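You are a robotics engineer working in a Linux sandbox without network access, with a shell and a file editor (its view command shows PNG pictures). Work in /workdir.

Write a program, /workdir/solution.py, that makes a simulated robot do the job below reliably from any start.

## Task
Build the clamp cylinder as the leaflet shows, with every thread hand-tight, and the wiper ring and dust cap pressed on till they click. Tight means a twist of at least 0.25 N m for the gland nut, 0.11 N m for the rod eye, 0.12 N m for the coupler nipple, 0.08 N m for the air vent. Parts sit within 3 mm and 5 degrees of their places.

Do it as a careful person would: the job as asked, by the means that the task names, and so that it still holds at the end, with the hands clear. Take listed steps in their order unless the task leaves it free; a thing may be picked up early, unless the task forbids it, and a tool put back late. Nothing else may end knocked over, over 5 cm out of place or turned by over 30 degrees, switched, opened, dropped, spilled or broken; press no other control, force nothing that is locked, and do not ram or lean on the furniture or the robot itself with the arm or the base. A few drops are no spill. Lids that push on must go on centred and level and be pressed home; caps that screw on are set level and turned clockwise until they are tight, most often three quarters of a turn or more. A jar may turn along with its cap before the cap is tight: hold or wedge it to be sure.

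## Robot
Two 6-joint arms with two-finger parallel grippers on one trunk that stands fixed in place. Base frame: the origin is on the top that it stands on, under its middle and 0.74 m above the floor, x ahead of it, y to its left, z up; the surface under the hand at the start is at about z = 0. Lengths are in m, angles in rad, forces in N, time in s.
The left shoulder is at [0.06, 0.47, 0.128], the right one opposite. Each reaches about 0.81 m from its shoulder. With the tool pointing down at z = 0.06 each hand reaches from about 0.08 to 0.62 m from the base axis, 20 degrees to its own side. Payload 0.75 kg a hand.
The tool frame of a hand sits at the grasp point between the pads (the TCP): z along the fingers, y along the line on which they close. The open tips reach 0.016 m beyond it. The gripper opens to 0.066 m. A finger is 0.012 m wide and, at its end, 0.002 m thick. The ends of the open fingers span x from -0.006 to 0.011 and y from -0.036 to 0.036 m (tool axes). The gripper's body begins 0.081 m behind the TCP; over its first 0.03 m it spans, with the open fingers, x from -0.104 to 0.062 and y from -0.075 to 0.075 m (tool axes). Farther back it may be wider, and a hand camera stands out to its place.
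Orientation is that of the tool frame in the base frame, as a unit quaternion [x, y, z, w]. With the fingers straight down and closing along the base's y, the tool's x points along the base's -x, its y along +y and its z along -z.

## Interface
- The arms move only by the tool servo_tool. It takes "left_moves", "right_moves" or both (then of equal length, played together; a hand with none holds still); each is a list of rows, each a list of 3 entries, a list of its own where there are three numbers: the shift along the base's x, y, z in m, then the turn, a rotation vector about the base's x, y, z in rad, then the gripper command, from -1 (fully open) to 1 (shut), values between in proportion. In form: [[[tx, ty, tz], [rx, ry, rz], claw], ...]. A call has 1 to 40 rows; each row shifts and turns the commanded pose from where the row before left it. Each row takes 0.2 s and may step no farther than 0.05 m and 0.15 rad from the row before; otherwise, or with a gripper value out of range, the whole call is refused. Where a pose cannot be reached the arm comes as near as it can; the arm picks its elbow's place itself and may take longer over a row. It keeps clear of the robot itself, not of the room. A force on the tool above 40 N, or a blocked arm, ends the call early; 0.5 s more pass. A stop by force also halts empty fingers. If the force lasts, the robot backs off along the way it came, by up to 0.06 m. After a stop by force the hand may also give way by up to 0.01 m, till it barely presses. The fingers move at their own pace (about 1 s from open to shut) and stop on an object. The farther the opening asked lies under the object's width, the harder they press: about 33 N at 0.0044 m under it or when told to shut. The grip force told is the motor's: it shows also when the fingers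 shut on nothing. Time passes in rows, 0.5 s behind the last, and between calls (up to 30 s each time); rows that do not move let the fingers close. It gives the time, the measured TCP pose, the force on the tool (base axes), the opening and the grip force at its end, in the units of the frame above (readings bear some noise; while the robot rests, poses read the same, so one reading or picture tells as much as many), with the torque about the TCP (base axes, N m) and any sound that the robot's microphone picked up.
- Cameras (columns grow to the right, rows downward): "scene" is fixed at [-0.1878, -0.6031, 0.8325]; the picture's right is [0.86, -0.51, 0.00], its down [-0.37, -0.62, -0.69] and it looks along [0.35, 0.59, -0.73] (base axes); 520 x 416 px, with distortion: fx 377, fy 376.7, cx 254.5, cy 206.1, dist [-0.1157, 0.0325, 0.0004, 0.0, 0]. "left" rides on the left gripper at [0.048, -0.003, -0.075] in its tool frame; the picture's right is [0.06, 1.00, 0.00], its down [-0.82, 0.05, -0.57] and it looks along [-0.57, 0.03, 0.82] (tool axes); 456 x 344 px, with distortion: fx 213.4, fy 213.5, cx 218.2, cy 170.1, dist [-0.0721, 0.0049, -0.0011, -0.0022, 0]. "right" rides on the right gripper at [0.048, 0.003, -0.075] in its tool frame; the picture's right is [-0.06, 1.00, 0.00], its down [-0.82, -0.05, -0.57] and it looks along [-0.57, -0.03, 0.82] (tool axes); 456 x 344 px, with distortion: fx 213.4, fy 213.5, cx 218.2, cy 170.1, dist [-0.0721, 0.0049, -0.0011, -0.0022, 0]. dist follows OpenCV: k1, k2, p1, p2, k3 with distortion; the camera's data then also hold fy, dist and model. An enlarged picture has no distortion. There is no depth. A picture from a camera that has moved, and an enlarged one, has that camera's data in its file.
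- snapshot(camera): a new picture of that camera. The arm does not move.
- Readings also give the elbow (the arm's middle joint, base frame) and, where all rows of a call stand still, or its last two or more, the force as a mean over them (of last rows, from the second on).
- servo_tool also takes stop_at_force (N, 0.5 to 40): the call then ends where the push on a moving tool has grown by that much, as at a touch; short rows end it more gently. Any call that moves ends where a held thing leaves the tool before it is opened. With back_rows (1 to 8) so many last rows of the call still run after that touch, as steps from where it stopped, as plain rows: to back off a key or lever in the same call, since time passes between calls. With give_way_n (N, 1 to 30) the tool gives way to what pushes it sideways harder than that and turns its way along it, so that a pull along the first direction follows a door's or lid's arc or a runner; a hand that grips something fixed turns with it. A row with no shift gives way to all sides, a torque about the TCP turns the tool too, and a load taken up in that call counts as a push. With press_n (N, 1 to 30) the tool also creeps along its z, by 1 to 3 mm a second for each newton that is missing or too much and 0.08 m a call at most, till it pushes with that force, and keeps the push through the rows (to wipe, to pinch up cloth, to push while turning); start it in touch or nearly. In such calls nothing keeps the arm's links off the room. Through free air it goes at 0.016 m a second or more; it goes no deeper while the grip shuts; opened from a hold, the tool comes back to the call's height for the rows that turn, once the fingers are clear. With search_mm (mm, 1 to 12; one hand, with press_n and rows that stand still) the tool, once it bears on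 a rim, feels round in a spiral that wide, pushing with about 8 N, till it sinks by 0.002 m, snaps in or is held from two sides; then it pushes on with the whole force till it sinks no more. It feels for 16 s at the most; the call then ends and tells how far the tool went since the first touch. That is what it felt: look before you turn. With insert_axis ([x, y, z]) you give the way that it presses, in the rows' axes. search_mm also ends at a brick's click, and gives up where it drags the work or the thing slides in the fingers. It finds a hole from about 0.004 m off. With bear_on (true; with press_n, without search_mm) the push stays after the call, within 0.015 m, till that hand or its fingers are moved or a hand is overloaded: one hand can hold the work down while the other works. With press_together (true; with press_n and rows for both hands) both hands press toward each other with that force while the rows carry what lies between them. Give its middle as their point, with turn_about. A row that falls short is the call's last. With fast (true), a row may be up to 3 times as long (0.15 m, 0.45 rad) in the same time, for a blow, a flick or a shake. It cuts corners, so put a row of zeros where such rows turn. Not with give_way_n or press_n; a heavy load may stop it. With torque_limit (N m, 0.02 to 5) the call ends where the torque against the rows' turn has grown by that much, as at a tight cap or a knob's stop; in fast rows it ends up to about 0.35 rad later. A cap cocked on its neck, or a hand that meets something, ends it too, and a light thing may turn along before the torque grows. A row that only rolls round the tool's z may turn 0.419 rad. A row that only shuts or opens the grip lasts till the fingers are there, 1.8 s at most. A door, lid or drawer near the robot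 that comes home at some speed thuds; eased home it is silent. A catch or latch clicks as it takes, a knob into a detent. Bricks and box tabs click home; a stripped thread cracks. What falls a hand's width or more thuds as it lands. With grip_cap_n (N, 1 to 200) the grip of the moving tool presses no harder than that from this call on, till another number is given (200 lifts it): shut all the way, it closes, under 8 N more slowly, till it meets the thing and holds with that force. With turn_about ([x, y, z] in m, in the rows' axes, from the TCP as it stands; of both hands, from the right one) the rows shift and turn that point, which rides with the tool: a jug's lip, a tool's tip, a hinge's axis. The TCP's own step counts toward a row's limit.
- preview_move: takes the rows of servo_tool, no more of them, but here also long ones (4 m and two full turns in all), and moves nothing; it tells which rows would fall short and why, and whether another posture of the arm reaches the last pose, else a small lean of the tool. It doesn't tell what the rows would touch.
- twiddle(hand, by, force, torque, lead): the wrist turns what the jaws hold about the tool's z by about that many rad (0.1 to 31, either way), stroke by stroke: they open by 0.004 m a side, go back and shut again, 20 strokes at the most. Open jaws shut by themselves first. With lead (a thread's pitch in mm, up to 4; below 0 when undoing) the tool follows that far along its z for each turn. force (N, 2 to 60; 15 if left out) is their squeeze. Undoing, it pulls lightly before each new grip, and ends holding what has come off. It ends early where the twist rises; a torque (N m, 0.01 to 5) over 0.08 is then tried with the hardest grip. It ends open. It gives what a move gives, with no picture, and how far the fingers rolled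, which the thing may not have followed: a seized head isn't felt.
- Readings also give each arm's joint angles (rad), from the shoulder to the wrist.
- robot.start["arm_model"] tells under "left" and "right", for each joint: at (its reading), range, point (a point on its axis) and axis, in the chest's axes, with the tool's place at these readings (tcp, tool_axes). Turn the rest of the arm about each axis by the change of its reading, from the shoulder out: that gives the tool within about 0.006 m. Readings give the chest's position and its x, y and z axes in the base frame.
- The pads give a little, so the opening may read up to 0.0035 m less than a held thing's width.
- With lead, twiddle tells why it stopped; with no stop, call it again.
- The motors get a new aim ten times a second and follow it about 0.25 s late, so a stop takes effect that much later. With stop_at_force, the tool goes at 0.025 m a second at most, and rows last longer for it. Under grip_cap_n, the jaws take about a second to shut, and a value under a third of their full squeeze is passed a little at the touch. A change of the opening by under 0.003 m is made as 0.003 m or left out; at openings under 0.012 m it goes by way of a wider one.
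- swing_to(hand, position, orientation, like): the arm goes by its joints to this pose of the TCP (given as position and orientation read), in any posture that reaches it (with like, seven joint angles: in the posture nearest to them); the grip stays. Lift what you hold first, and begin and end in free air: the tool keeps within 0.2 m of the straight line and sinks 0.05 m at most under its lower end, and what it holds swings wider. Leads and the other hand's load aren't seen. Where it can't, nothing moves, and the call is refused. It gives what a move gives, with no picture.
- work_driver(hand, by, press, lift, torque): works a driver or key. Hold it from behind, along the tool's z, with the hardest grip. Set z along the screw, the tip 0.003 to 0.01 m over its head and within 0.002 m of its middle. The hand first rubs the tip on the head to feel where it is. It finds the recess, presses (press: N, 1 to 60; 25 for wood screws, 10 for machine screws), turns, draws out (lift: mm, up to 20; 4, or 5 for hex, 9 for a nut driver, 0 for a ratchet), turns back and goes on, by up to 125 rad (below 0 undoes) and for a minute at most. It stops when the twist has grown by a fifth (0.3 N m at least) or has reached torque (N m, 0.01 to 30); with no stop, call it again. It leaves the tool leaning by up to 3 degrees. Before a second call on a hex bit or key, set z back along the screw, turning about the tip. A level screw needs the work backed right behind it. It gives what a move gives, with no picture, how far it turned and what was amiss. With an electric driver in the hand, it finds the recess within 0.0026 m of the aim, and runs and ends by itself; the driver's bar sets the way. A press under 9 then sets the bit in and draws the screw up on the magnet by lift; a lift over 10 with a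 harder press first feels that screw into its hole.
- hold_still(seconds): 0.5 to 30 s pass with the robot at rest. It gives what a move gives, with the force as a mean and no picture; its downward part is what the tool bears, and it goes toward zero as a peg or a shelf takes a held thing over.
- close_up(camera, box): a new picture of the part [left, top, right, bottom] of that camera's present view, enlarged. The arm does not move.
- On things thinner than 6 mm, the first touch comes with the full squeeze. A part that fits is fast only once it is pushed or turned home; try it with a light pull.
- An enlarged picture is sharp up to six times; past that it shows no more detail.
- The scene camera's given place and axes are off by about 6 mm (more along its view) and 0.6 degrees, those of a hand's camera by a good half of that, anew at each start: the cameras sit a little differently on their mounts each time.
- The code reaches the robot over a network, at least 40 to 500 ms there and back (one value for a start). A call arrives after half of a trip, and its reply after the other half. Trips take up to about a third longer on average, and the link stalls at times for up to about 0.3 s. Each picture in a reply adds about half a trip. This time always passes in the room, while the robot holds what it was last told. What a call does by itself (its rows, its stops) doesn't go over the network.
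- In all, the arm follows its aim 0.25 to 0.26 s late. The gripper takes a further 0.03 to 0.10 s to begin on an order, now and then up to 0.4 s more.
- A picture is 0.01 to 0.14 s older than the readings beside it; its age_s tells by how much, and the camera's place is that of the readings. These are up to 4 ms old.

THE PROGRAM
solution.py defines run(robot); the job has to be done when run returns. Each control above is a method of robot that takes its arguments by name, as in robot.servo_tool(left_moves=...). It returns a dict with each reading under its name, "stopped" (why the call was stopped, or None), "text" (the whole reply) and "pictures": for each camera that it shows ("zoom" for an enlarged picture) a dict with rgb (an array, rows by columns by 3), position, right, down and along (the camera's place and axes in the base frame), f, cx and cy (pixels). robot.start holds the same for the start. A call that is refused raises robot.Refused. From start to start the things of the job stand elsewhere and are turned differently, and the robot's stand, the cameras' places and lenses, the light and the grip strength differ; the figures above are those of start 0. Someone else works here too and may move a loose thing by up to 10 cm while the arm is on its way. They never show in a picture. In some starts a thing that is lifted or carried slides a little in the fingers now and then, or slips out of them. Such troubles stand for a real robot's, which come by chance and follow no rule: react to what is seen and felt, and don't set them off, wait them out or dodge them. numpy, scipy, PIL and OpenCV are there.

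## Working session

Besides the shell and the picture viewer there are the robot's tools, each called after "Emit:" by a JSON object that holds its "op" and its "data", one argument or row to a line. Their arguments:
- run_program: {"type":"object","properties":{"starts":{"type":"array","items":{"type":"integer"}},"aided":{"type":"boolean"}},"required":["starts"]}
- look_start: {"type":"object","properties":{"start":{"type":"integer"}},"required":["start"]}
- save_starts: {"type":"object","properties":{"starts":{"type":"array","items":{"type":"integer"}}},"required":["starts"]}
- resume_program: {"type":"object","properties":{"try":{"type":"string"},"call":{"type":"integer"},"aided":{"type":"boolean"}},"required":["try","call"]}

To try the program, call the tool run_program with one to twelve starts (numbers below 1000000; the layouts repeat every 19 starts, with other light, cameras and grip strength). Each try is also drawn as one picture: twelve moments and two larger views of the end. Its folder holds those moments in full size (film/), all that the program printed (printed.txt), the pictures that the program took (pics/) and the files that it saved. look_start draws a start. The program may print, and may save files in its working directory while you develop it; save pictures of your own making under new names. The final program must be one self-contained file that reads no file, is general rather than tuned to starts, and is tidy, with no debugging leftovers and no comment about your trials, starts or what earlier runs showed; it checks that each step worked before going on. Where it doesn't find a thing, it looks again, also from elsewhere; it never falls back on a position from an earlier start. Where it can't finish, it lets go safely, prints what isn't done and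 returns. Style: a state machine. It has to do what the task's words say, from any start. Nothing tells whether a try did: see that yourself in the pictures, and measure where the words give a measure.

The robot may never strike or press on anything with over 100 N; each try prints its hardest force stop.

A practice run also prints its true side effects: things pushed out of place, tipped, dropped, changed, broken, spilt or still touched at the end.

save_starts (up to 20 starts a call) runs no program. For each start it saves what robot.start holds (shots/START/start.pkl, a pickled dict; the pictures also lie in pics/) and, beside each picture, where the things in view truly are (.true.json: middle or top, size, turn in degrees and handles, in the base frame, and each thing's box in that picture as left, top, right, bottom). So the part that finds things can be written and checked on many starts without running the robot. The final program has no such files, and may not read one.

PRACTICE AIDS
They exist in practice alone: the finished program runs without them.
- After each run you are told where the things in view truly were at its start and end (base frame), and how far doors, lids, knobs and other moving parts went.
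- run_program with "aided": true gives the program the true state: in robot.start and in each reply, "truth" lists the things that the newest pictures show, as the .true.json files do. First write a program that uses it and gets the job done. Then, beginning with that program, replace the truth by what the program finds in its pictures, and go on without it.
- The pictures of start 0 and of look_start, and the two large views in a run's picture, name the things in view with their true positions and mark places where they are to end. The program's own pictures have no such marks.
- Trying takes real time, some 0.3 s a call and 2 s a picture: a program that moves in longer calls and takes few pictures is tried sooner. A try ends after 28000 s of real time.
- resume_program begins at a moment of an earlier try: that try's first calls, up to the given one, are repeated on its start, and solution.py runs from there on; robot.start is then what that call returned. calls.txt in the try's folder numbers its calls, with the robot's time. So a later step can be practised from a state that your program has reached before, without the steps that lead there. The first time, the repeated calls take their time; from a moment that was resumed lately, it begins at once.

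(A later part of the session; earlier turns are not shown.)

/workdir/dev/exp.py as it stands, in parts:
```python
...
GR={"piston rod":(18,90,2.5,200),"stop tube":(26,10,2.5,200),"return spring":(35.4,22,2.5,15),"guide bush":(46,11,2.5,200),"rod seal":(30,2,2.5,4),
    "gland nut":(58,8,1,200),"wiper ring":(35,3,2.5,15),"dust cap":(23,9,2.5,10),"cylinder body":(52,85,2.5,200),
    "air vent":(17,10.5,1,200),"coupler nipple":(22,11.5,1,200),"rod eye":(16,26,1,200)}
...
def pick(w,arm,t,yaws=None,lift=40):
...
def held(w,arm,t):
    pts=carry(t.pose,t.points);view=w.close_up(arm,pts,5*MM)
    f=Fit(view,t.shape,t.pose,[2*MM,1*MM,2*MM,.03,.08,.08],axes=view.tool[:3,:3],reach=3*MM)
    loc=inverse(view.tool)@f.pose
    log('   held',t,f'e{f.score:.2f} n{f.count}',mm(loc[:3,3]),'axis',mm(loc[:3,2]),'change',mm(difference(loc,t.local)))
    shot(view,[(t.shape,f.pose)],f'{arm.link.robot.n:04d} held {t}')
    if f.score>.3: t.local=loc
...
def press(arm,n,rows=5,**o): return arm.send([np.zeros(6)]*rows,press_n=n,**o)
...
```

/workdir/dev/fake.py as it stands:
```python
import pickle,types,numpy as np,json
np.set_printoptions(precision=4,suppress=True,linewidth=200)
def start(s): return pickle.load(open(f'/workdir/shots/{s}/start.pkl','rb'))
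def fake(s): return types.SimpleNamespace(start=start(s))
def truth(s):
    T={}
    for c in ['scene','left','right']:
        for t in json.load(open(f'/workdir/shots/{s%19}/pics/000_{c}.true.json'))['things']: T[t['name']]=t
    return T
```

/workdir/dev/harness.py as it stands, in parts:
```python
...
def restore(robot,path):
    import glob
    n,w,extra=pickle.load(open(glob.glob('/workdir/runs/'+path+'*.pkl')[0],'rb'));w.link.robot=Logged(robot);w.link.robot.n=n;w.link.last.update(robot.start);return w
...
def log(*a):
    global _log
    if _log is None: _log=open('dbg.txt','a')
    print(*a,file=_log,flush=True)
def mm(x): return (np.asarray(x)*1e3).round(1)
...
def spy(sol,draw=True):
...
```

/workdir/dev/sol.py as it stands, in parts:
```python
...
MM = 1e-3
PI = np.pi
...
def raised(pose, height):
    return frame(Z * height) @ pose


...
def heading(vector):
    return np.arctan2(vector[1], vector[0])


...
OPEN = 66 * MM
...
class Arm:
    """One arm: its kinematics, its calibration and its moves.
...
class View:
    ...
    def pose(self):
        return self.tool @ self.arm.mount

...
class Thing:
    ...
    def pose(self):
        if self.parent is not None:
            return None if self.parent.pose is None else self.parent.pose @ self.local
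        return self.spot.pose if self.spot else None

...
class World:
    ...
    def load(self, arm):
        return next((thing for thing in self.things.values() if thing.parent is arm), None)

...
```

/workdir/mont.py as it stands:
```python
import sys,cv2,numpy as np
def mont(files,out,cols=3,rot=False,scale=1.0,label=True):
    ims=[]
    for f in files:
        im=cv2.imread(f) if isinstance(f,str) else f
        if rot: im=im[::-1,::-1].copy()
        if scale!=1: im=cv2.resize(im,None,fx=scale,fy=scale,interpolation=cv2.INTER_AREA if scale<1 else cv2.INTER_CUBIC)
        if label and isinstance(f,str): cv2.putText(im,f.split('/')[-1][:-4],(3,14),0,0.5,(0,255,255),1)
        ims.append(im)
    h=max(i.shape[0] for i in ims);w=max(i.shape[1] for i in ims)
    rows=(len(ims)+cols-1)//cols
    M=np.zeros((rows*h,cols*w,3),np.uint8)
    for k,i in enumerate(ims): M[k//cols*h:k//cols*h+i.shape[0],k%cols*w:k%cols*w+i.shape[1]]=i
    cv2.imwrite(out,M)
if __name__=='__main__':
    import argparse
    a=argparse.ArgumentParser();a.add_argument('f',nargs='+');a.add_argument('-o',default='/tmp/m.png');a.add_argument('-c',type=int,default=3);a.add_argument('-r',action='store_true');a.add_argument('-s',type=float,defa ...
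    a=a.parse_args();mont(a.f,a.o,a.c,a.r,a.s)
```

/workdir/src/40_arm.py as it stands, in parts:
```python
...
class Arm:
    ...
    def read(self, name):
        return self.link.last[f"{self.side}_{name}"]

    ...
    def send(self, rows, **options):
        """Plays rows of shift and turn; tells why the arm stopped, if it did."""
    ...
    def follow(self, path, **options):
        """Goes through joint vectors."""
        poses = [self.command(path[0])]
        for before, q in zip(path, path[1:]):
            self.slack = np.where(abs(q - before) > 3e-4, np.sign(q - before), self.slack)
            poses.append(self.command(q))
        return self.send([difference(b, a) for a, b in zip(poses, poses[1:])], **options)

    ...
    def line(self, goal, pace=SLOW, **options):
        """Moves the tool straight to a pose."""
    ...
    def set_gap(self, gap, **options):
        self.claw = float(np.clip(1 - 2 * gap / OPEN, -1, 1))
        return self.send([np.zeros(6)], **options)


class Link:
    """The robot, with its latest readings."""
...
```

```bash
cd /workdir/runs/031_start10; cut -c1-230 dbg.txt; tail -5 printed.txt | cut -c1-200; python3 /workdir/mont.py v_*.png -c 4 -s 0.7 -o /tmp/a.png
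```

```text
  choose room 30.0 q [ 0.99  0.12  2.17  0.05  0.86 -0.26]
   285 t487 servo r 16  [ 225.4 -195.9   79.9] F -1 2 2 Tz -0.03 roll -0.264 gap 55.0 0   
   286 t488 servo r 3  [ 225.2 -200.    61.5] F -0 1 1 Tz 0.07 roll -0.262 gap 55.0 0   
     at 45.0 miss [-0.6 -0.6 -2.7  1.  -2.6  1.1]
   zoom 287 wiper ring q0.64 e0.61 n227 [ 227.2 -196.7    6.1] [-0.1 -0.   0.1  0.6  0.   0.1]
   288 t490 servo r 4  [ 226.7 -199.6   33.3] F -1 0 2 Tz -0.02 roll -0.262 gap 55.0 0   
     at 14 miss [ 0.5  0.3 -0.1  2.3 -1.6 -2.2]
   289 t492 servo r 2  [ 226.4 -200.2   25.7] F 1 0 3 Tz -0.03 roll -0.262 gap 55.0 0   
     at 5 miss [ 0.1 -0.3  1.2 -3.7  2.2 -2.2]
   290 t492 servo r 1  [ 227.  -199.6   19.6] F 1 2 2 Tz 0.02 roll -0.262 gap 55.0 0   
     at 0 miss [ 0.6  0.4  0.2 -2.8  1.6 -2.2]
     settled [ 0.6  0.4  0.2 -2.8  1.6 -2.2] -> [ 0.6  0.4  0.2 -2.8  1.6 -2.2] in 0
   291 t494 servo r 1 {'grip_cap_n': 200} [ 226.8 -199.9   19.1] F 0 -1 2 Tz -0.06 roll -0.262 gap 33.5 33   
   292 t496 servo r 6  [ 225.  -200.8   55.8] F 1 0 -3 Tz 0.05 roll -0.265 gap 33.5 32   
   held wiper ring e0.51 n226 [ 2.8 -0.  21.2] axis [  15.     1.3 -999.9] change [  0.2  -0.3   1.5   0.3 -11.1   1. ]
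  choose room 30.0 q [ 1.23  0.59  0.95  0.05  1.63 -0.02]
   294 t502 servo r 17  [222.6  16.8 219.3] F 5 12 3 Tz 0.0 roll -0.026 gap 33.5 32   
   295 t502 servo r 1  [219.7  16.5 214.2] F 5 12 4 Tz 0.01 roll -0.026 gap 33.5 33   
     at 60 miss [ 0.2  0.9  0.8 -0.4  2.2  3.2]
   held wiper ring e0.48 n226 [ 2.9 -0.  21.1] axis [    9.4     1.3 -1000. ] change [ 0.2 -0.  -0.1  0.   5.6 -0.7]
   zoom 297 cylinder body q0.84 e0.71 n140 [214.8   7.3  56.9] [-0.1  0.4  0.4 -2.3  2.7  0.3]
   298 t504 servo r 1  [219.7  14.7 209.1] F 5 11 3 Tz 0.11 roll -0.019 gap 33.5 33   
   299 t505 servo r 1  [219.   16.2 208.1] F 4 11 3 Tz -0.05 roll -0.019 gap 33.5 33   
   300 t506 servo r 1  [217.8  15.7 205.1] F -1 -0 -2 Tz -0.04 roll -0.024 gap 33.5 33   
   301 t507 servo r 1  [217.9  15.1 208.4] F -2 -2 -3 Tz 0.05 roll -0.024 gap 33.5 32   
   302 t508 servo r 1  [219.2  15.7 214.4] F -3 -7 -3 Tz -0.01 roll -0.024 gap 33.5 32   
   303 t509 servo r 1  [220.   14.7 208.2] F 3 6 2 Tz 0.05 roll -0.024 gap 33.5 32   
   304 t510 servo r 1  [219.3  15.6 211.1] F -2 -6 -2 Tz 0.03 roll -0.024 gap 33.5 33   
     settled [ 0.2  0.9  5.9 -5.8  3.6  3.2] -> [-0.  -0.   2.9  5.9 -0.2  1. ] in 7
   305 t511 servo r 3  [219.3  16.4 187.9] F 3 11 3 Tz 0.06 roll -0.021 gap 33.5 33   
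     at 40 miss [ 0.2  0.8 -5.3 -5.7  4.1 -2.4]
   306 t512 servo r 1  [220.1  15.7 191. ] F 4 12 2 Tz 0.04 roll -0.019 gap 33.5 32   
   307 t513 servo r 1  [219.8  14.8 191.1] F 3 11 2 Tz -0.04 roll -0.019 gap 33.5 33   
   308 t514 servo r 1  [219.6  15.1 190.7] F 4 11 2 Tz -0.05 roll -0.028 gap 33.5 33   
   309 t515 servo r 1  [217.9  15.6 190.7] F 2 3 -0 Tz 0.14 roll -0.024 gap 33.5 33   
   310 t516 servo r 1  [217.8  15.1 198.3] F -3 -10 -4 Tz 0.09 roll -0.023 gap 33.5 32   
   311 t517 servo r 1  [218.6  15.5 190.7] F -0 2 2 Tz -0.02 roll -0.023 gap 33.5 33   
     settled [ 0.2  0.8 -3.3 -5.7  4.1 -2.4] -> [-0.5 -0.  -0.5  3.5  0.8  0.5] in 6
   312 t518 servo r 3  [219.8  16.6 186.5] F -1 2 1 Tz 0.05 roll -0.023 gap 33.5 33   
     at 30 miss [ 0.7  1.1  3.3  7.4 -0.9 -0.9]
   313 t520 servo r 5  [219.9  15.7 169.9] F 2 6 1 Tz 0.05 roll -0.023 gap 33.5 33   
     at 20 miss [ 0.9  0.2 -3.3 -7.6  1.8 -1.3]
   314 t522 servo r 3  [219.8  15.1 157.4] F 4 12 2 Tz -0.01 roll -0.023 gap 33.5 33   
     at 10 miss [  0.8  -0.4  -5.8 -13.1   2.5  -1.3]
   held wiper ring e0.34 n225 [ 3.1 -0.1 20.7] axis [  10.8    4.3 -999.9] change [ 0.2 -0.1 -0.4  3.  -1.4  0.5]
     wiper ring in body frame [  0.8   0.8 137. ] axis [-0.7 12.6]
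   316 t524 servo r 6 {'press_n': 5} [219.3  15.2 152.8] F 3 8 7 Tz -0.01 roll -0.023 gap 33.5 33   
     wiper ring in body frame [  0.3   0.5 132.4] axis [-5.8 -4.2]
   317 t526 servo r 6 {'press_n': 10} [219.1  15.1 152.7] F 2 4 11 Tz 0.04 roll -0.023 gap 33.5 33   
     wiper ring in body frame [ -0.    0.5 132.4] axis [-11.3 -21.7]
   318 t528 servo r 6 {'press_n': 15} [219.   15.  152.5] F 1 2 15 Tz -0.02 roll -0.023 gap 33.5 33   
     wiper ring in body frame [ -0.2   0.5 132.2] axis [-15.2 -34.5]
   319 t530 servo r 6 {'press_n': 20} [218.9  15.3 152.1] F 1 -1 22 Tz -0.08 roll -0.023 gap 33.5 33   
     wiper ring in body frame [ -0.8   0.5 131.8] axis [-19.5 -48.4]
   320 t532 servo r 6 {'press_n': 26} [219.   15.6 149. ] F -0 -2 28 Tz -0.05 roll -0.023 gap 33.5 32  heard: snap {'heard': 'snap'}
     wiper ring in body frame [ -1.3   0.6 128.8] axis [-22.9 -59. ]
   321 t533 servo r 8 {'stop_at_force': 1} [218.9  15.8 149.1] F -1 -0 2 Tz 0.0 roll -0.023 gap 33.5 32 stopped in row 3 (right hand): the force on the tool changed by as much as was asked; the commanded pose now lies on the row's
     wiper ring in body frame [ -1.4   0.5 128.9] axis [-23.2 -60.4]
   held wiper ring e0.33 n233 [ 4.4 -0.  18.6] axis [ -46.4    0.5 -998.9] change [ 1.3  0.  -2.1 -3.8 57.1  0.9]
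     wiper ring in body frame [ -0.1   0.1 130.9] axis [-4.8 -6.2]
   left at [ -0.1   0.1 130.9]
   323 t534 servo r 1  [219.   15.8 149.2] F -0 0 -1 Tz -0.03 roll -0.023 gap 45.6 0   
   324 t536 servo r 3  [218.7  14.6 166.1] F -3 -7 -2 Tz 0.03 roll -0.023 gap 45.6 0   
   SEAT wiper ring e0.64 n122 [ -0.2   0.  131.5] axis [ 5.6 -0.6] yaw 2.29
   326 t537 servo r 1  [218.7  13.3 169.4] F -3 -9 -3 Tz 0.09 roll -0.005 gap 45.6 0   
   327 t538 servo r 1  [218.3  14.5 165.5] F 0 2 2 Tz 0.05 roll 0.0 gap 45.6 0   
   328 t539 servo r 1  [217.5  13.5 164. ] F 0 1 1 Tz 0.03 roll 0.0 gap 45.6 0   
   329 t540 servo r 1  [217.9  13.8 162.9] F 3 8 1 Tz 0.03 roll 0.0 gap 45.6 0   
   330 t541 servo r 1  [218.6  13.9 165.9] F -1 -2 -3 Tz 0.01 roll 0.0 gap 45.6 0   
     settled [ 0.3 -0.1  3.9  5.  -4.5  5.3] -> [ 0.2  0.5  0.3 -1.6 -0.4  0.3] in 4
   331 t542 servo r 1  [219.4  15.  166.2] F -2 -1 0 Tz -0.02 roll 0.0 gap 17.5 33   
   332 t544 servo r 3  [219.6  14.9 166.2] F 4 10 1 Tz 0.17 roll 0.096 gap 17.5 33   
   333 t545 servo r 3  [219.9  14.8 166.1] F 3 10 2 Tz 0.16 roll 0.199 gap 17.5 33   
   334 t546 servo r 3  [219.8  14.3 166.2] F 1 0 -1 Tz 0.1 roll 0.298 gap 17.5 34   
   335 t548 servo r 3  [220.1  14.2 166.1] F 2 2 -2 Tz 0.08 roll 0.401 gap 17.5 32   
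   336 t549 servo r 2  [220.8  14.3 166.3] F 2 5 -0 Tz 0.17 roll 0.492 gap 17.5 33   
   337 t552 servo r 15  [218.9  10.7 166.1] F -0 -2 -0 Tz 0.21 roll 2.505 gap 17.5 33   
   338 t554 servo r 3  [219.2  10.8 166.1] F 0 -2 -1 Tz -0.08 roll 2.416 gap 17.5 33   
   339 t555 servo r 3  [219.3  10.9 166.1] F -0 0 0 Tz -0.04 roll 2.314 gap 17.5 33   
   340 t556 servo r 3  [219.5  11.4 166.1] F 2 5 1 Tz -0.18 roll 2.217 gap 17.5 33   
   341 t557 servo r 2  [219.3  10.9 166.3] F -4 -10 -16 Tz -0.07 roll 2.215 gap 17.5 33   
   342 t558 servo r 2  [219.2  10.7 167.4] F -3 -9 -19 Tz -0.02 roll 2.215 gap 17.5 33   
   343 t560 servo r 2  [219.3  11.  168.9] F -5 -13 -24 Tz 0.04 roll 2.215 gap 17.5 33   
   344 t561 servo r 2  [219.6  11.4 172.6] F -5 -15 -26 Tz -0.01 roll 2.215 gap 17.5 33   
   345 t562 servo r 1  [220.8  14.8 185.7] F -0 -0 -3 Tz -0.01 roll 2.215 gap 40.6 0   
    R.set_gap(40*MM);R.line(raised(R.tool,.06));seat(w,R,t);seat(w,R,T['piston rod'])
                     ~~~~~~^^^^^^^^^^^^^^^^^^^^
  File "/workdir/dev/sol.py", line 519, in line
    raise Trouble(f"out of the {self.side} arm's reach")
sol.Trouble: out of the right arm's reach
```

View /tmp/a.png

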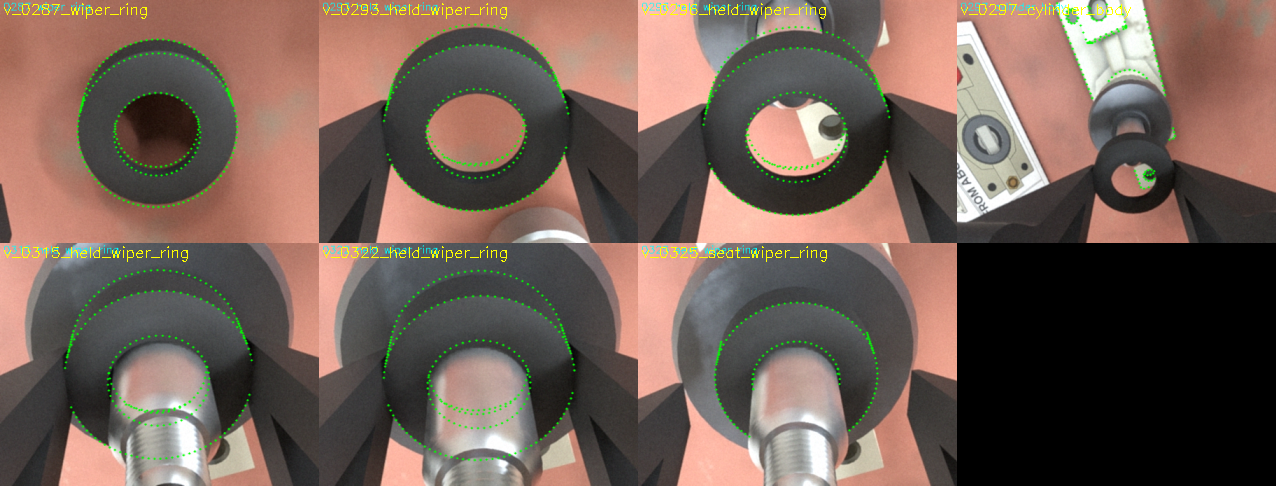

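```bash
cd /workdir; ls runs/031_start10/*.pkl; cat > solution.py <<'EOF'
import sys; sys.path.insert(0,'/workdir/dev')
from exp import *
def run(robot):
    spy(sol);w=restore(robot,'031_start10/ck_wiperin');L,R=w.arms;T=w.things;b=T['cylinder body'];R.claw=1
    def tz(n,**o):
        v=[]
        for k in range(n):
            q=R.q;R.follow([q,q+[0,0,0,0,0,.04],q+[0,0,0,0,0,.08]],**o);v.append(R.read('ft_torque')[2])
        log('TZ',o,v,np.mean(v).round(3),R.read('ft_force'))
    tz(6)
    for n in(12,20,30):
        press(R,n,6);tz(6,press_n=n)
    R.send([np.r_[0,0,-1*MM,0,0,0]]*8,stop_at_force=1);R.set_gap(40*MM);tz(6)
EOF
```

```text
runs/031_start10/ck_wiperin_325.pkl
runs/031_start10/ck_wiperover_311.pkl
runs/031_start10/log.pkl
```

Emit:
{"op": "resume_program", "data": {
  "try": "031_start10",
  "call": 331
}}

```text
start 10: the program ran to its end; ended at 584 s after 35 calls; force stops 0; side effects: none; picture: runs/032_start10/film.png
truly, at the start (base frame, m): cylinder body middle [0.217, 0.006, 0.056], turned -89.0 degrees; piston rod middle [0.222, 0.146, 0.08], turned 176.0 degrees; stop tube middle [0.087, 0.164, 0.015], turned 129.0 degrees; return spring middle [0.172, 0.371, 0.027], turned 107.0 degrees; guide bush middle [0.299, -0.049, 0.011], turned 89.0 degrees; rod seal middle [0.121, -0.048, 0.004], turned 141.0 degrees; coupler nipple middle [0.096, -0.103, 0.011], turned 107.0 degrees; air vent middle [0.273, -0.387, 0.009], turned 112.0 degrees; dust cap middle [0.317, -0.176, 0.011], turned -98.0 degrees; gland nut middle [0.13, -0.338, 0.02], turned 80.0 degrees; wiper ring middle [0.226, -0.198, 0.006], turned 82.0 degrees; rod eye middle [0.233, -0.125, 0.011], turned -57.0 degrees; leaflet middle [0.453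, 0.107, 0.133], turned -95.0 degrees; fitting holder middle [0.1, -0.225, 0.01], turned -90.0 degrees
truly, at the end (base frame, m): cylinder body middle [0.217, 0.007, 0.056], turned -90.0 degrees; piston rod middle [0.217, 0.019, 0.104], turned 117.0 degrees; coupler nipple middle [0.096, -0.103, 0.011], turned 107.0 degrees; air vent middle [0.273, -0.387, 0.009], turned 112.0 degrees; dust cap middle [0.317, -0.176, 0.011], turned -98.0 degrees; gland nut middle [0.217, 0.018, 0.119], turned -118.0 degrees; wiper ring middle [0.217, 0.018, 0.139], turned 71.0 degrees; rod eye middle [0.233, -0.125, 0.011], turned -57.0 degrees; leaflet middle [0.453, 0.107, 0.133], turned -95.0 degrees; fitting holder middle [0.1, -0.225, 0.01], turned -90.0 degrees
```

```bash
cd /workdir/runs/032_start10; grep TZ dbg.txt; tail -16 dbg.txt | cut -c1-130; tail -5 printed.txt | cut -c1-200
```

```text
TZ {} [0.22, 0.14, 0.13, 0.11, 0.06, 0.11] 0.128 [3.1, 9.0, -0.2]
TZ {'press_n': 12} [0.21, 0.24, 0.23, 0.26, 0.2, 0.22] 0.227 [-0.9, -2.7, 11.6]
TZ {'press_n': 20} [0.21, 0.37, 0.23, 0.32, 0.34, 0.42] 0.315 [2.3, -5.2, 24.4]
TZ {'press_n': 30} [0.47, 0.47, 0.46, 0.45, 0.47, 0.5] 0.47 [0.4, -11.2, 33.1]
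TZ {} [0.06, 0.07, 0.05, 0.03, 0.05, 0.11] 0.062 [0.7, -0.5, 0.3]
   347 t569 servo r 2 {'press_n': 30} [226.4  10.  161.1] F 2 -8 34 Tz 0.47 roll 1.487 gap 17.9 34   
   348 t570 servo r 2 {'press_n': 30} [226.8   9.2 161. ] F 1 -8 33 Tz 0.47 roll 1.557 gap 17.9 33   
   349 t571 servo r 2 {'press_n': 30} [226.7   8.4 161. ] F 0 -14 32 Tz 0.46 roll 1.639 gap 17.9 33   
   350 t572 servo r 2 {'press_n': 30} [226.8   8.  160.8] F -1 -17 30 Tz 0.45 roll 1.716 gap 17.9 33   
   351 t574 servo r 2 {'press_n': 30} [226.6   7.5 160.8] F 0 -12 34 Tz 0.47 roll 1.792 gap 17.9 33   
   352 t575 servo r 2 {'press_n': 30} [226.3   6.8 161. ] F 0 -11 33 Tz 0.5 roll 1.868 gap 17.9 33   
TZ {'press_n': 30} [0.47, 0.47, 0.46, 0.45, 0.47, 0.5] 0.47 [0.4, -11.2, 33.1]
   353 t576 servo r 8 {'stop_at_force': 1} [226.2   6.9 161.2] F 0 2 3 Tz 0.01 roll 1.874 gap 17.9 33 stopped in row 3 (right hand
   354 t577 servo r 1  [226.4   7.3 161.3] F 1 3 2 Tz -0.01 roll 1.874 gap 39.8 0   
   355 t578 servo r 2  [226.2   7.  161.3] F 1 3 1 Tz 0.06 roll 1.948 gap 39.8 0   
   356 t579 servo r 2  [226.    6.6 160.9] F 0 -1 -0 Tz 0.07 roll 2.03 gap 39.8 0   
   357 t580 servo r 2  [226.    6.6 160.9] F 0 -1 0 Tz 0.05 roll 2.112 gap 39.8 0   
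   358 t581 servo r 2  [226.    6.7 160.9] F 1 1 0 Tz 0.03 roll 2.187 gap 39.8 0   
   359 t582 servo r 2  [226.    6.7 160.9] F -1 -3 -0 Tz 0.05 roll 2.271 gap 39.8 0   
   360 t584 servo r 2  [226.1   7.  160.9] F 1 -0 0 Tz 0.11 roll 2.351 gap 39.8 0   
TZ {} [0.06, 0.07, 0.05, 0.03, 0.05, 0.11] 0.062 [0.7, -0.5, 0.3]
```

```bash
cd /workdir; cat > solution.py <<'EOF'
import sys; sys.path.insert(0,'/workdir/dev')
from exp import *
def run(robot):
    spy(sol);w=restore(robot,'015_start10/ck_survey');L,R=w.arms;T=w.things;b=T['cylinder body']
    GR['cylinder body']=(52,72,2.5,200)
    y=heading(b.pose[:3,0])
    pick(w,L,b,[y,y+PI],lift=2)
    for k in range(8): L.send([np.r_[0,0,3*MM,0,0,0]]*2+[np.zeros(6)]*3);log(L.read('mean force'))
    held(w,L,b);log(mm(b.pose[:3,3]),mm(b.pose[:3,2]))
    for k in range(3): L.send([np.r_[.01,.02,0,0,0,-.15*.9]]*2+[np.zeros(6)]*3);log(L.read('mean force'))
    held(w,L,b);log(mm(b.pose[:3,3]),mm(b.pose[:3,2]))
    for k in range(8): L.send([np.r_[0,0,-3*MM,0,0,0]]*2+[np.zeros(6)]*3);log(L.read('mean force'))
    L.set_gap(OPEN);L.line(raised(L.tool,.06))
EOF
```

```text
(no output)
```

Emit:
{"op": "resume_program", "data": {
  "try": "015_start10",
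  "call": 68
}}

```text
start 10: the program ran to its end; ended at 177 s after 32 calls; force stops 0; side effects: none; picture: runs/033_start10/film.png
truly, at the start (base frame, m): cylinder body middle [0.217, 0.006, 0.056], turned -89.0 degrees; piston rod middle [0.222, 0.146, 0.08], turned 176.0 degrees; stop tube middle [0.087, 0.164, 0.015], turned 129.0 degrees; return spring middle [0.172, 0.371, 0.027], turned 107.0 degrees; guide bush middle [0.299, -0.049, 0.011], turned 89.0 degrees; rod seal middle [0.121, -0.048, 0.004], turned 141.0 degrees; coupler nipple middle [0.096, -0.103, 0.011], turned 107.0 degrees; air vent middle [0.273, -0.387, 0.009], turned 112.0 degrees; dust cap middle [0.317, -0.176, 0.011], turned -98.0 degrees; gland nut middle [0.13, -0.338, 0.02], turned 80.0 degrees; wiper ring middle [0.226, -0.198, 0.006], turned 82.0 degrees; rod eye middle [0.233, -0.125, 0.011], turned -57.0 degrees; leaflet middle [0.453, 0.107, 0.133], turned -95.0 degrees; fitting holder middle [0.1, -0.225, 0.01], turned -90.0 degrees
truly, at the end (base frame, m): cylinder body middle [0.222, 0.035, 0.056], turned -95.0 degrees; piston rod middle [0.222, 0.146, 0.08], turned 176.0 degrees; stop tube middle [0.087, 0.164, 0.015], turned 129.0 degrees; return spring middle [0.172, 0.371, 0.027], turned 107.0 degrees; guide bush middle [0.299, -0.049, 0.011], turned 89.0 degrees; rod seal middle [0.121, -0.048, 0.004], turned 141.0 degrees; coupler nipple middle [0.096, -0.103, 0.011], turned 107.0 degrees; air vent middle [0.273, -0.387, 0.009], turned 112.0 degrees; dust cap middle [0.317, -0.176, 0.011], turned -98.0 degrees; gland nut middle [0.13, -0.338, 0.02], turned 80.0 degrees; wiper ring middle [0.226, -0.198, 0.006], turned 82.0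 degrees; rod eye middle [0.233, -0.125, 0.011], turned -57.0 degrees; leaflet middle [0.453, 0.107, 0.133], turned -95.0 degrees; fitting holder middle [0.1, -0.225, 0.01], turned -90.0 degrees
```

```bash
cd /workdir/runs/033_start10; cat dbg.txt | cut -c1-150; tail -5 printed.txt | cut -c1-200
```

```text
  choose room 30.0 q [-1.25  0.48  1.37 -0.03  1.25  0.31]
   69 t131 servo l 19  [207.1   4.4 161.7] F 0 -1 3 Tz 0.06 roll -0.304 gap 65.9 0   
   70 t132 servo l 4  [208.7   2.7 132.7] F -1 2 1 Tz 0.05 roll -0.309 gap 65.9 0   
     at 50.699999999999996 miss [ 0.4 -0.  -4.8  7.4  4.9  2.9]
   zoom 71 cylinder body q0.77 e0.74 n287 [216.2   6.5  57.5] [1.2 0.6 1.  1.9 2.2 0.1]
   72 t134 servo l 4  [209.2   3.1 103.2] F 0 -2 2 Tz 0.04 roll -0.309 gap 65.9 0   
     at 14 miss [ 0.4 -0.1  2.  -2.2 -1.   3.2]
   73 t136 servo l 2  [209.4   2.5  92.6] F 0 -1 3 Tz 0.02 roll -0.311 gap 65.9 0   
     at 5 miss [ 0.6 -0.8  0.4 -4.4 -1.8  1.1]
   74 t136 servo l 1  [208.3   3.6  87.4] F 0 -2 2 Tz 0.03 roll -0.311 gap 65.9 0   
     at 0 miss [-0.4  0.2  0.1 -4.3 -1.3  0. ]
     settled [-0.4  0.2  0.1 -4.3 -1.3  0. ] -> [-0.4  0.2  0.1 -4.3 -1.3  0. ] in 0
   75 t138 servo l 1 {'grip_cap_n': 200} [208.8   3.6  86.2] F -1 2 2 Tz 0.13 roll -0.311 gap 51.9 33   
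   76 t139 servo l 1  [208.8   3.6  86.3] F -1 5 -8 Tz 0.03 roll -0.311 gap 51.9 33   
   held cylinder body e0.74 n186 [ 2.3  0.3 86.4] axis [    0.9     5.2 -1000. ] change [-0.1  0.8 -0.6 -0.9 -2.   0.7]
   78 t142 servo l 5  [207.9   5.3  86.3] F -1 4 -10 Tz 0.11 roll -0.312 gap 51.9 32   
[-1.0, 3.74, -9.91]
   79 t143 servo l 5  [206.4   8.2  86.3] F -3 9 -17 Tz 0.0 roll -0.314 gap 51.9 33   
[-3.28, 9.44, -16.93]
   80 t145 servo l 5  [205.7   8.8  87.8] F -4 10 -19 Tz 0.02 roll -0.316 gap 51.9 33   
[-3.53, 10.73, -19.28]
   81 t147 servo l 5  [205.5   9.4  91.6] F -4 10 -21 Tz -0.02 roll -0.316 gap 51.9 33   
[-3.4, 9.8, -19.73]
   82 t148 servo l 5  [205.4   9.   95.4] F -3 8 -20 Tz 0.0 roll -0.316 gap 51.9 33   
[-3.12, 8.2, -20.22]
   83 t150 servo l 5  [205.3   8.2 101. ] F -3 8 -19 Tz 0.01 roll -0.318 gap 51.9 32   
[-3.25, 9.11, -18.89]
   84 t152 servo l 5  [204.4   8.2 104.4] F -2 8 -22 Tz -0.03 roll -0.318 gap 51.9 33   
[-3.13, 7.49, -21.32]
   85 t154 servo l 5  [203.3   7.6 109.3] F -3 7 -21 Tz -0.15 roll -0.318 gap 51.5 32   
[-2.85, 6.26, -21.48]
   held cylinder body e0.22 n191 [ 1.2  0.7 86.2] axis [  24.2   -1.4 -999.7] change [ -1.1   0.4  -0.2  -6.2 -23.2 -28.1]
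[208.1  26.8  24.7] [ 24.3 -56.3 998.1]
   87 t156 servo l 5  [215.   36.1 122. ] F 1 -15 -9 Tz -0.08 roll -0.67 gap 47.2 32   
[0.75, -14.46, -9.06]
   88 t157 servo l 5  [246.8  79.8 137. ] F -1 2 -1 Tz -0.01 roll -1.028 gap 0.0 24 stopped in row 3 (left hand): the held thing left the tool; the co
[0.75, -14.46, -9.06]
   89 t159 servo l 5  [268.4 115.4 135. ] F 4 -6 1 Tz 0.07 roll -1.384 gap 0.0 24   
[3.89, -6.42, 0.33]
   held cylinder body e0.01 n147 [ 1.7  0.4 86.4] axis [   -5.6    -2.7 -1000. ] change [ -0.6   0.2   0.   -8.    6.6 -20. ]
[265.8 131.3  50.3] [ 84.6 -27.4 996. ]
   91 t161 servo l 5  [268.2 116.  130.8] F 3 -5 1 Tz 0.03 roll -1.388 gap 0.0 24   
[3.39, -5.25, 1.12]
   92 t163 servo l 5  [267.9 116.5 126.9] F 4 -5 1 Tz 0.1 roll -1.389 gap 0.0 24   
[2.55, -4.25, 1.17]
   93 t165 servo l 5  [268.4 116.  123.3] F 2 -3 2 Tz 0.08 roll -1.391 gap 0.0 24   
[1.74, -3.05, 1.66]
   94 t166 servo l 5  [267.8 116.8 119.7] F 1 -2 1 Tz 0.03 roll -1.393 gap 0.0 24   
[1.15, -1.91, 2.33]
   95 t168 servo l 5  [267.7 117.4 114.8] F 1 -0 2 Tz 0.05 roll -1.395 gap 0.0 24   
[0.74, -1.23, 2.57]
   96 t170 servo l 5  [267.7 118.  108. ] F 0 -2 2 Tz 0.04 roll -1.396 gap 0.0 24   
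[0.41, -1.0, 2.25]
   97 t172 servo l 5  [267.4 118.3 101.2] F 0 0 2 Tz 0.01 roll -1.4 gap 0.0 23   
[0.56, -0.61, 2.16]
   98 t173 servo l 5  [268.2 116.9  95.7] F 0 -1 3 Tz 0.05 roll -1.4 gap 0.0 24   
[0.45, -1.06, 2.4]
   99 t175 servo l 1  [267.7 117.1  94.9] F -1 1 3 Tz 0.0 roll -1.401 gap 65.5 0   
   100 t177 servo l 8  [265.4 119.4 145. ] F -0 1 -3 Tz -0.04 roll -1.389 gap 65.5 0   
```

```bash
cd /workdir/dev; python3 - <<'EOF'
from fake import *
S={'L':np.array([.06,.47]),'R':np.array([.06,-.47])}
names=['air vent','coupler nipple','dust cap','piston rod','stop tube','return spring','guide bush','rod seal','gland nut','wiper ring','rod eye']
print('st  barrel       L   R | nip L R | vent L R |',' '.join(n.split()[-1][:6].ljust(6) for n in names))
for s in range(19):
    T=truth(s);b=T['cylinder body'];k='middle' if 'middle' in b else 'top';m=np.array(b[k][:2]);a=np.radians(b.get('turn',b.get('turned',b.get('turn_degrees',0))));u=np.array([np.cos(a),np.sin(a)]);c=m-u*.0115
    d=lambda p:'%2.0f/%2.0f'%tuple(100*np.linalg.norm(p-S[x]) for x in 'LR')
    print('%2d'%s,c.round(2),d(c),'|',d(c+u*.074),'|',d(c-u*.06),'|',' '.join((d(np.array(T[n]['middle'][:2])) if n in T else '-').ljust(6) for n in names),T.get('fitting holder',{}).get('middle'))
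print(b)
EOF
```

```text
st  barrel       L   R | nip L R | vent L R | vent   nipple cap    rod    tube   spring bush   seal   nut    ring   eye   Traceback (most recent call last):
  File "<stdin>", line 6, in <module>
KeyError: 'top'
```

```bash
cd /workdir/dev; python3 -c "
from fake import *
print(truth(0)['cylinder body'])"; grep -n "def views" -A14 lab.py
```

```text
{'name': 'cylinder body', 'centre': [0.146, 0.085, 0.056], 'size': [0.167, 0.076, 0.112], 'yaw': 169.0, 'tilt': 0, 'foot_top_z': [0.0, 0.112]}
8:def views(d):
9-    L=load(d);lk=Link(types.SimpleNamespace(start=L[0][3]));A={s:Arm(lk,s) for s in('left','right')};V=[];T={}
10-    for n,name,a,r in L:
11-        lk.last.update(r)
12-        for t in r.get('truth',[]): T.setdefault(t['name'],t)
13-        if name in('snapshot','close_up') and a['camera']!='scene':
14-            v=View(r['pictures'][a['camera'] if name=='snapshot' else 'zoom'],A[a['camera']]);v.n=n;v.zoom=name=='close_up';V.append(v)
15-    return list(A.values()),V,{n:true_pose(n,t) for n,t in T.items()}
16-def draw(v,bodies,sc=2,im=None,col=(0,255,0),others=()):
17-    if im is None: im=cv2.resize(v.rgb[:,:,::-1].copy(),None,fx=sc,fy=sc,interpolation=cv2.INTER_CUBIC)
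18-    for sh,P in bodies:
19-        for u in v.outline(sh,P,others)[1]: cv2.circle(im,tuple(np.round(((u+.5)*sc-.5)*16).astype(int)),14,col,-1,cv2.LINE_AA,4)
20-    return im
21-def tile(ims,c,f='/tmp/a.png'):
22-    ims=list(ims);ims+=[ims[0]*0]*(-len(ims)%c);cv2.imwrite(f,np.vstack([np.hstack(ims[i:i+c]) for i in range(0,len(ims),c)]))
```

```bash
cd /workdir/dev; cat > t13.py <<'EOF'
from fake import *
S={'L':np.array([.06,.47]),'R':np.array([.06,-.47])}
names=['air vent','coupler nipple','dust cap','piston rod','stop tube','return spring','guide bush','rod seal','gland nut','wiper ring','rod eye']
print('st  barrel       L   R | nip L R | vent L R |',' '.join(n.split()[-1][:6].ljust(6) for n in names))
for s in range(19):
    T=truth(s);b=T['cylinder body'];m=np.array(b['centre'][:2]);a=np.radians(b['yaw']);u=np.array([np.cos(a),np.sin(a)]);c=m-u*.0115
    d=lambda p:'%2.0f/%2.0f'%tuple(100*np.linalg.norm(p-S[x]) for x in 'LR')
    print('%2d'%s,'%5.2f %5.2f'%tuple(c),d(c),'|',d(c+u*.074),'|',d(c-u*.06),'|',' '.join((d(np.array(T[n]['centre'][:2])) if n in T else '-').ljust(6) for n in names),T.get('fitting holder',{}).get('centre',[0,0])[:2],T.get('fitting holder',{}).get('yaw'))
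EOF
python3 t13.py
```

```text
st  barrel       L   R | nip L R | vent L R | vent   nipple cap    rod    tube   spring bush   seal   nut    ring   eye   
 0  0.16  0.08 40/56 | 37/57 | 43/56 | 81/15  83/30  92/23  33/72  30/65  15/97  22/85  -      59/48  53/45  60/34  [0.1, -0.225] -90.0
 1  0.42 -0.17 73/47 | 70/54 | 77/41 | 60/35  45/57  79/20  24/75  52/46  32/63  23/89  33/61  61/40  92/15  66/28  [0.1, -0.225] -90.0
 2  0.13 -0.03 51/44 | 58/37 | 45/50 | 77/24  55/52  81/14  17/78  27/83  25/75  41/67  49/50  79/39  59/43  71/24  [0.1, -0.225] -90.0
 3  0.12  0.09 39/56 | 32/63 | 44/50 | 47/54  78/17  71/30  40/61  34/69  21/80  23/96  14/80  54/41  62/41  77/18  [0.1, -0.225] -90.0
 4  0.05  0.19 28/66 | 35/59 | 22/72 | 57/43  92/14  78/34  44/62  33/67  24/80  21/76  51/46  52/51  85/36  82/14  [0.1, -0.225] -90.0
 5  0.01  0.15 32/62 | 25/70 | 38/56 | 85/18  86/23  57/42  54/41  25/79  34/60  35/69  42/55  66/40  70/25  71/29  [0.1, -0.225] -90.0
 6  0.28 -0.09 60/44 | 53/48 | 66/42 | 46/49  74/22  63/31  14/80  31/63  30/66  31/70  41/55  83/18  75/20  74/30  [0.099, -0.258] -90.0
 7  0.19 -0.05 54/44 | 60/37 | 48/50 | 70/30  69/34  52/42  24/85  16/82  21/73  37/66  38/57  60/45  81/15  62/32  [0.1, -0.225] -90.0
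 8  0.08  0.22 25/69 | 32/62 | 20/74 | 71/31  69/37  43/53  32/66  49/63  27/83  23/77  39/63  53/43  72/42  61/33  [0, 0] None
 9  0.26 -0.00 51/51 | 45/53 | 57/49 | 79/19  55/39  78/28  34/69  39/69  16/93  35/62  46/67  67/41  86/23  80/34  [0.1, -0.175] -90.0
10  0.22  0.02 48/51 | 55/44 | 42/57 | 88/23  57/37  70/39  36/64  31/63  15/85  57/48  52/43  81/15  69/32  62/39  [0.1, -0.225] -90.0
11  0.07 -0.12 59/35 | 58/38 | 60/34 | 82/13  62/40  82/13  35/64  23/74  34/71  32/63  24/71  69/27  41/53  69/40  [-0.005, -0.279] -108.0
12  0.13 -0.00 48/47 | 55/40 | 42/53 | 67/29  56/38  79/19  64/40  51/56  26/70  21/73  43/59  49/51  74/32  72/25  [0.05, -0.275] -90.0
13  0.22 -0.01 50/49 | 48/47 | 53/52 | 77/28  31/63  77/32  43/61  14/94  -      38/57  31/68  61/35  71/27  71/25  [0.05, -0.175] -90.0
14  0.28  0.08 45/59 | 40/59 | 50/59 | 55/39  75/20  54/41  59/47  22/76  36/73  29/66  16/83  70/32  48/48  80/22  [0.1, -0.225] -90.0
15  0.27 -0.03 54/49 | 55/43 | 54/53 | 52/42  78/30  -      45/50  14/83  20/75  27/78  28/67  79/36  77/21  93/30  [0.1, -0.225] -90.0
16  0.20  0.21 29/70 | 23/77 | 35/64 | 58/46  85/15  69/46  19/75  40/54  21/90  37/75  29/65  42/55  66/29  51/58  [0, 0] None
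17  0.31 -0.08 60/47 | 53/52 | 66/42 | 55/44  43/55  -      44/50  42/61  20/75  21/85  29/85  77/22  83/42  57/38  [0.1, -0.225] -90.0
18  0.23 -0.06 56/44 | 61/44 | 52/45 | 88/21  40/60  71/40  44/50  37/69  46/60  32/69  38/59  83/14  54/40  70/30  [0.1, -0.225] -90.0
```

```bash
cd /workdir/dev; grep -o "stopped in row.*" ../runs/031_start10/dbg.txt | head -2; python3 - <<'EOF'
from lab import *
import fake
a=Arm(Link(fake.fake(10)),'right');print(a.limits,a.upper,a.fore,a.flange)
L=load('../runs/031_start10')
for n,name,arg,r in L:
    if r.get('stopped'): print(r['stopped'])
EOF
cat lab.py | sed -n '1,8p;22,70p'; cat shapefit.py | head -60
```

```text
stopped in row 3 (right hand): the force on the tool changed by as much as was asked; the commanded pose now lies on the row's line, as far along as the tool got  
[[-3.0543 -1.8151  0.0349 -3.0543 -1.8326 -3.0543]
 [ 3.0543  1.2217  3.1067  3.0543  2.1991  3.0543]] [ 0.0596 -0.      0.3   ] 0.2999999499999958 [[ 1.     -0.0008 -0.0007  0.    ]
 [ 0.0008  1.     -0.0001  0.    ]
 [ 0.0007  0.0001  1.      0.1997]
 [ 0.      0.      0.      1.    ]]
stopped in row 3 (right hand): the force on the tool changed by as much as was asked; the commanded pose now lies on the row's line, as far along as the tool got
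from sol import *;from fake import *;from harness import *
import glob,sys
def true_pose(n,t):
    c=np.array(t['centre']);Rz=rot(Z*np.radians(t['yaw']))
    if t.get('tilt',0)>45:
        R=Rz@rot(X*np.radians(t['tilt']));return frame(c*[1,1,0]+Z*{'air vent':.0085}.get(n,.011)-R[:,2]*t['size'][2]/2,R)
    return frame(c*[1,1,0]+(Rz@[-.0115,0,0] if n=='cylinder body' else 0),Rz)
def views(d):
    ims=list(ims);ims+=[ims[0]*0]*(-len(ims)%c);cv2.imwrite(f,np.vstack([np.hstack(ims[i:i+c]) for i in range(0,len(ims),c)]))
def cal(d):
    A,V,T=views(d);spots={n:Spot(P.copy()) for n,P in T.items()}
    for it in range(3):
        S=[]
        for v in V:
            out={n:v.outline(SHAPES[n],s.pose) for n,s in spots.items() if n!='leaflet'}
            out={n:o for n,o in out.items() if len(o[0])>12 and unit(v.pose[:3,3]-T[n][:3,3])[2]>.6}
            if not out: continue
            sh=np.zeros(2)
            if it==0:
                G=grid(*[np.arange(-30,31,1.5)]*2);best=(-9,)
                for ro in np.arange(-.09,.1,.03):
                    R=rot(Z*ro)[:2,:2];sc=sum(v.agreement((o[1]-v.middle)@R.T+v.middle,o[2],G,1.5) for o in out.values())
                    if sc.max()>best[0]: best=(sc.max(),R,G[sc.argmax()])
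            for n,o in out.items():
                P=spots[n].pose
                if it==0:
                    u=v.project(P[:3,3]);P=frame(v.on_level((u-v.middle)@best[1].T+v.middle+best[2],P[2,3]),P[:3,:3])
                f=Fit(v,SHAPES[n],P,[.01,.01,.01,.05,.05,.1],[(SHAPES[m],s.pose) for m,s in spots.items() if m!=n and it],reach=(5 if it==0 else 3)*MM)
                if f.score>0.35: s=Sighting(f,spots[n]);s.n=n;s.score=f.score;S.append(s)
        calibrate(A,S,8)
    return A,V,T,spots,S
if __name__=='__main__':
    for d in sorted(glob.glob('../runs/01[12]_*')):
        t=time.time();A,V,T,spots,S=cal(d)
        print(d,len(S),'chi2 med/90',np.percentile([(s.linearised()[0]**2).sum() for s in S],[50,90]).round(1),round(time.time()-t))
        print('  ',' '.join(f"{n.split()[-1][:4]}{np.round((spots[n].pose-T[n])[:2,3]*1e3,1)}" for n in T if n!='leaflet'))
        for a in A: print('  ',(a.offsets*1e3).round(),(difference(a.mount,a.given_mount)*1e3).round(1))
        pickle.dump(([(a.offsets,a.mount) for a in A],{n:s.pose for n,s in spots.items()}),open(d+'/cal.pkl','wb'))
def calibrated(d):
    A,V,T=views(d);c,P=pickle.load(open(d+'/cal.pkl','rb'))
    for a,(o,m) in zip(A,c): a.offsets,a.mount=o,m
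    return A,V,T,P
def crop(v,im,sc,p,half,size=160):
    u=(v.project(p)+.5)*sc-.5;return cv2.resize(cv2.getRectSubPix(im,(int(2*half*sc),)*2,tuple(u)),(size,size))
def plot(curves,title,W=700,H=240):
    im=np.full((H,W,3),255,np.uint8);A=np.concatenate([c for c in curves]);lo,hi=np.nanmin(A),np.nanmax(A)+1e-9
    st=10**np.floor(np.log10((hi-lo)/1.5));y=lambda v:int(H-8-(v-lo)/(hi-lo)*(H-24))
    for g in np.arange(np.ceil(lo/st)*st,hi,st): cv2.line(im,(0,y(g)),(W,y(g)),(220,220,220));cv2.putText(im,f'{g:g}',(0,y(g)),0,.35,(0,0,0))
    for c,col in zip(curves,[(255,0,0),(0,0,255),(0,150,0),(0,0,0)]):
        p=[(int(30+i*(W-35)/len(c)),y(v)) for i,v in enumerate(c) if np.isfinite(v)]
        cv2.polylines(im,[np.array(p)],False,col,1,cv2.LINE_AA)
        for q in p: cv2.circle(im,q,1,col,-1)
    cv2.putText(im,title,(W//2,12),0,.5,(0,0,0));return im
from shapes import *
import sys;sys.path.insert(0,'/workdir');from mont import mont
def fingermask(v):
    g=v.rgb.max(2)<75
    g=cv2.morphologyEx(g.astype(np.uint8),cv2.MORPH_OPEN,np.ones((9,9)))
    n,l,st,_=cv2.connectedComponentsWithStats(g);m=np.zeros(g.shape,np.uint8)
    for i in range(1,n):
        x,y,w,h,a=st[i]
        if (x==0 or x+w==v.w or y+h==v.h) and a>500: m[l==i]=1
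    return cv2.dilate(m,np.ones((9,9)))>0
def shapefit(files,make,g0,fixed,W,out,reaches=(10,8,6,4,3,3,2,2,2),rprior=0.03,sr=60,cols=4,sc=1):
    names=[k for k in g0 if k not in fixed];g=dict(g0)
    V=[View(loadpic(f)) for f in files];Ms=[];M0=[]
    mk=lambda g:make(type('G',(),g))
    for v,w in zip(V,W if isinstance(W,list) else [W]*len(V)):
        v.mask=fingermask(v)
        M=inv(v.T)@w;M0.append(M.copy())
        for r,st in((sr,2),(6,1)):
            v.mask,mm=None,v.mask
            _,P,uv,n=samples(v,mk(g),M);v.mask=mm;sh,_=shift_search(v,uv,n,r,st)
            M=M.copy();M[:2,3]+=sh/v.f*M[2,3]
        Ms.append(M)
    for reach in reaches:
        sh=mk(g);D=[]
        for v,M in zip(V,Ms):
            i,P,uv,n=samples(v,sh,M);off,w=search(v,uv,n,reach);D.append((i,uv+n*off[:,None],n,w,inv(M)[:3,3]))
        cnt=len(edges(sh,D[0][4])[0])
        def res(x):
            s=mk({**g,**dict(zip(names,x[6*len(V):]))});R=[]
            for j,(v,M,(i,G,n,w,eye)) in enumerate(zip(V,Ms,D)):
                M2=M@expT(x[6*j:6*j+6]);P=edges(s,eye)[0]
                assert len(P)==cnt
                R+=[w*((v.px(ap(M2,P[i]))-G)*n).sum(1),logR(M2[:3,:3]@M0[j][:3,:3].T)/rprior,(M2[:3,3]-M0[j][:3,3])/0.01]
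            R.append((x[6*len(V):]-[g0[k] for k in names])/1.5)
            return np.concatenate(R)
        r=least_squares(res,np.r_[np.zeros(6*len(V)),[g[k] for k in names]],loss='cauchy',f_scale=reach/4,x_scale='jac',max_nfev=8)
        Ms=[M@expT(r.x[6*j:6*j+6]) for j,M in enumerate(Ms)];g.update(zip(names,r.x[6*len(V):]))
    print({k:round(float(x),2) for k,x in g.items()},'med',np.median(np.abs(r.fun[r.fun!=0])).round(2),'depth',[round((M[2,3]-m[2,3])*1e3,1) for M,m in zip(Ms,M0)])
    ims=[draw(v,[(mk(g),M)],sc) for v,M in zip(V,Ms)]
    if out: mont(ims,out,cols)
    return ims
Z=lambda *n,r='007_start0':[f'/workdir/runs/{r}/pics/{i:03d}_zoom.png' for i in n]
def rect(v,o,ex,ey,w,h,s=10,grid=5):
    X,Y=np.meshgrid((np.arange(int(w*s))/s-w/2)*1e-3,(h/2-np.arange(int(h*s))/s)*1e-3)
    uv=v.proj(np.array(o)+X[...,None]*ex+Y[...,None]*ey).astype(np.float32)
    im=cv2.remap(v.rgb[:,:,::-1].copy(),uv[...,0],uv[...,1],cv2.INTER_CUBIC)
    o=im.copy()
    for k in range(0,w,grid): cv2.line(o,(int(k*s),0),(int(k*s),int(h*s)),(255,255,0),1)
    for k in range(0,h,grid): cv2.line(o,(0,int(k*s)),(int(w*s),int(k*s)),(255,255,0),1)
    return cv2.addWeighted(im,.7,o,.3,0)
```

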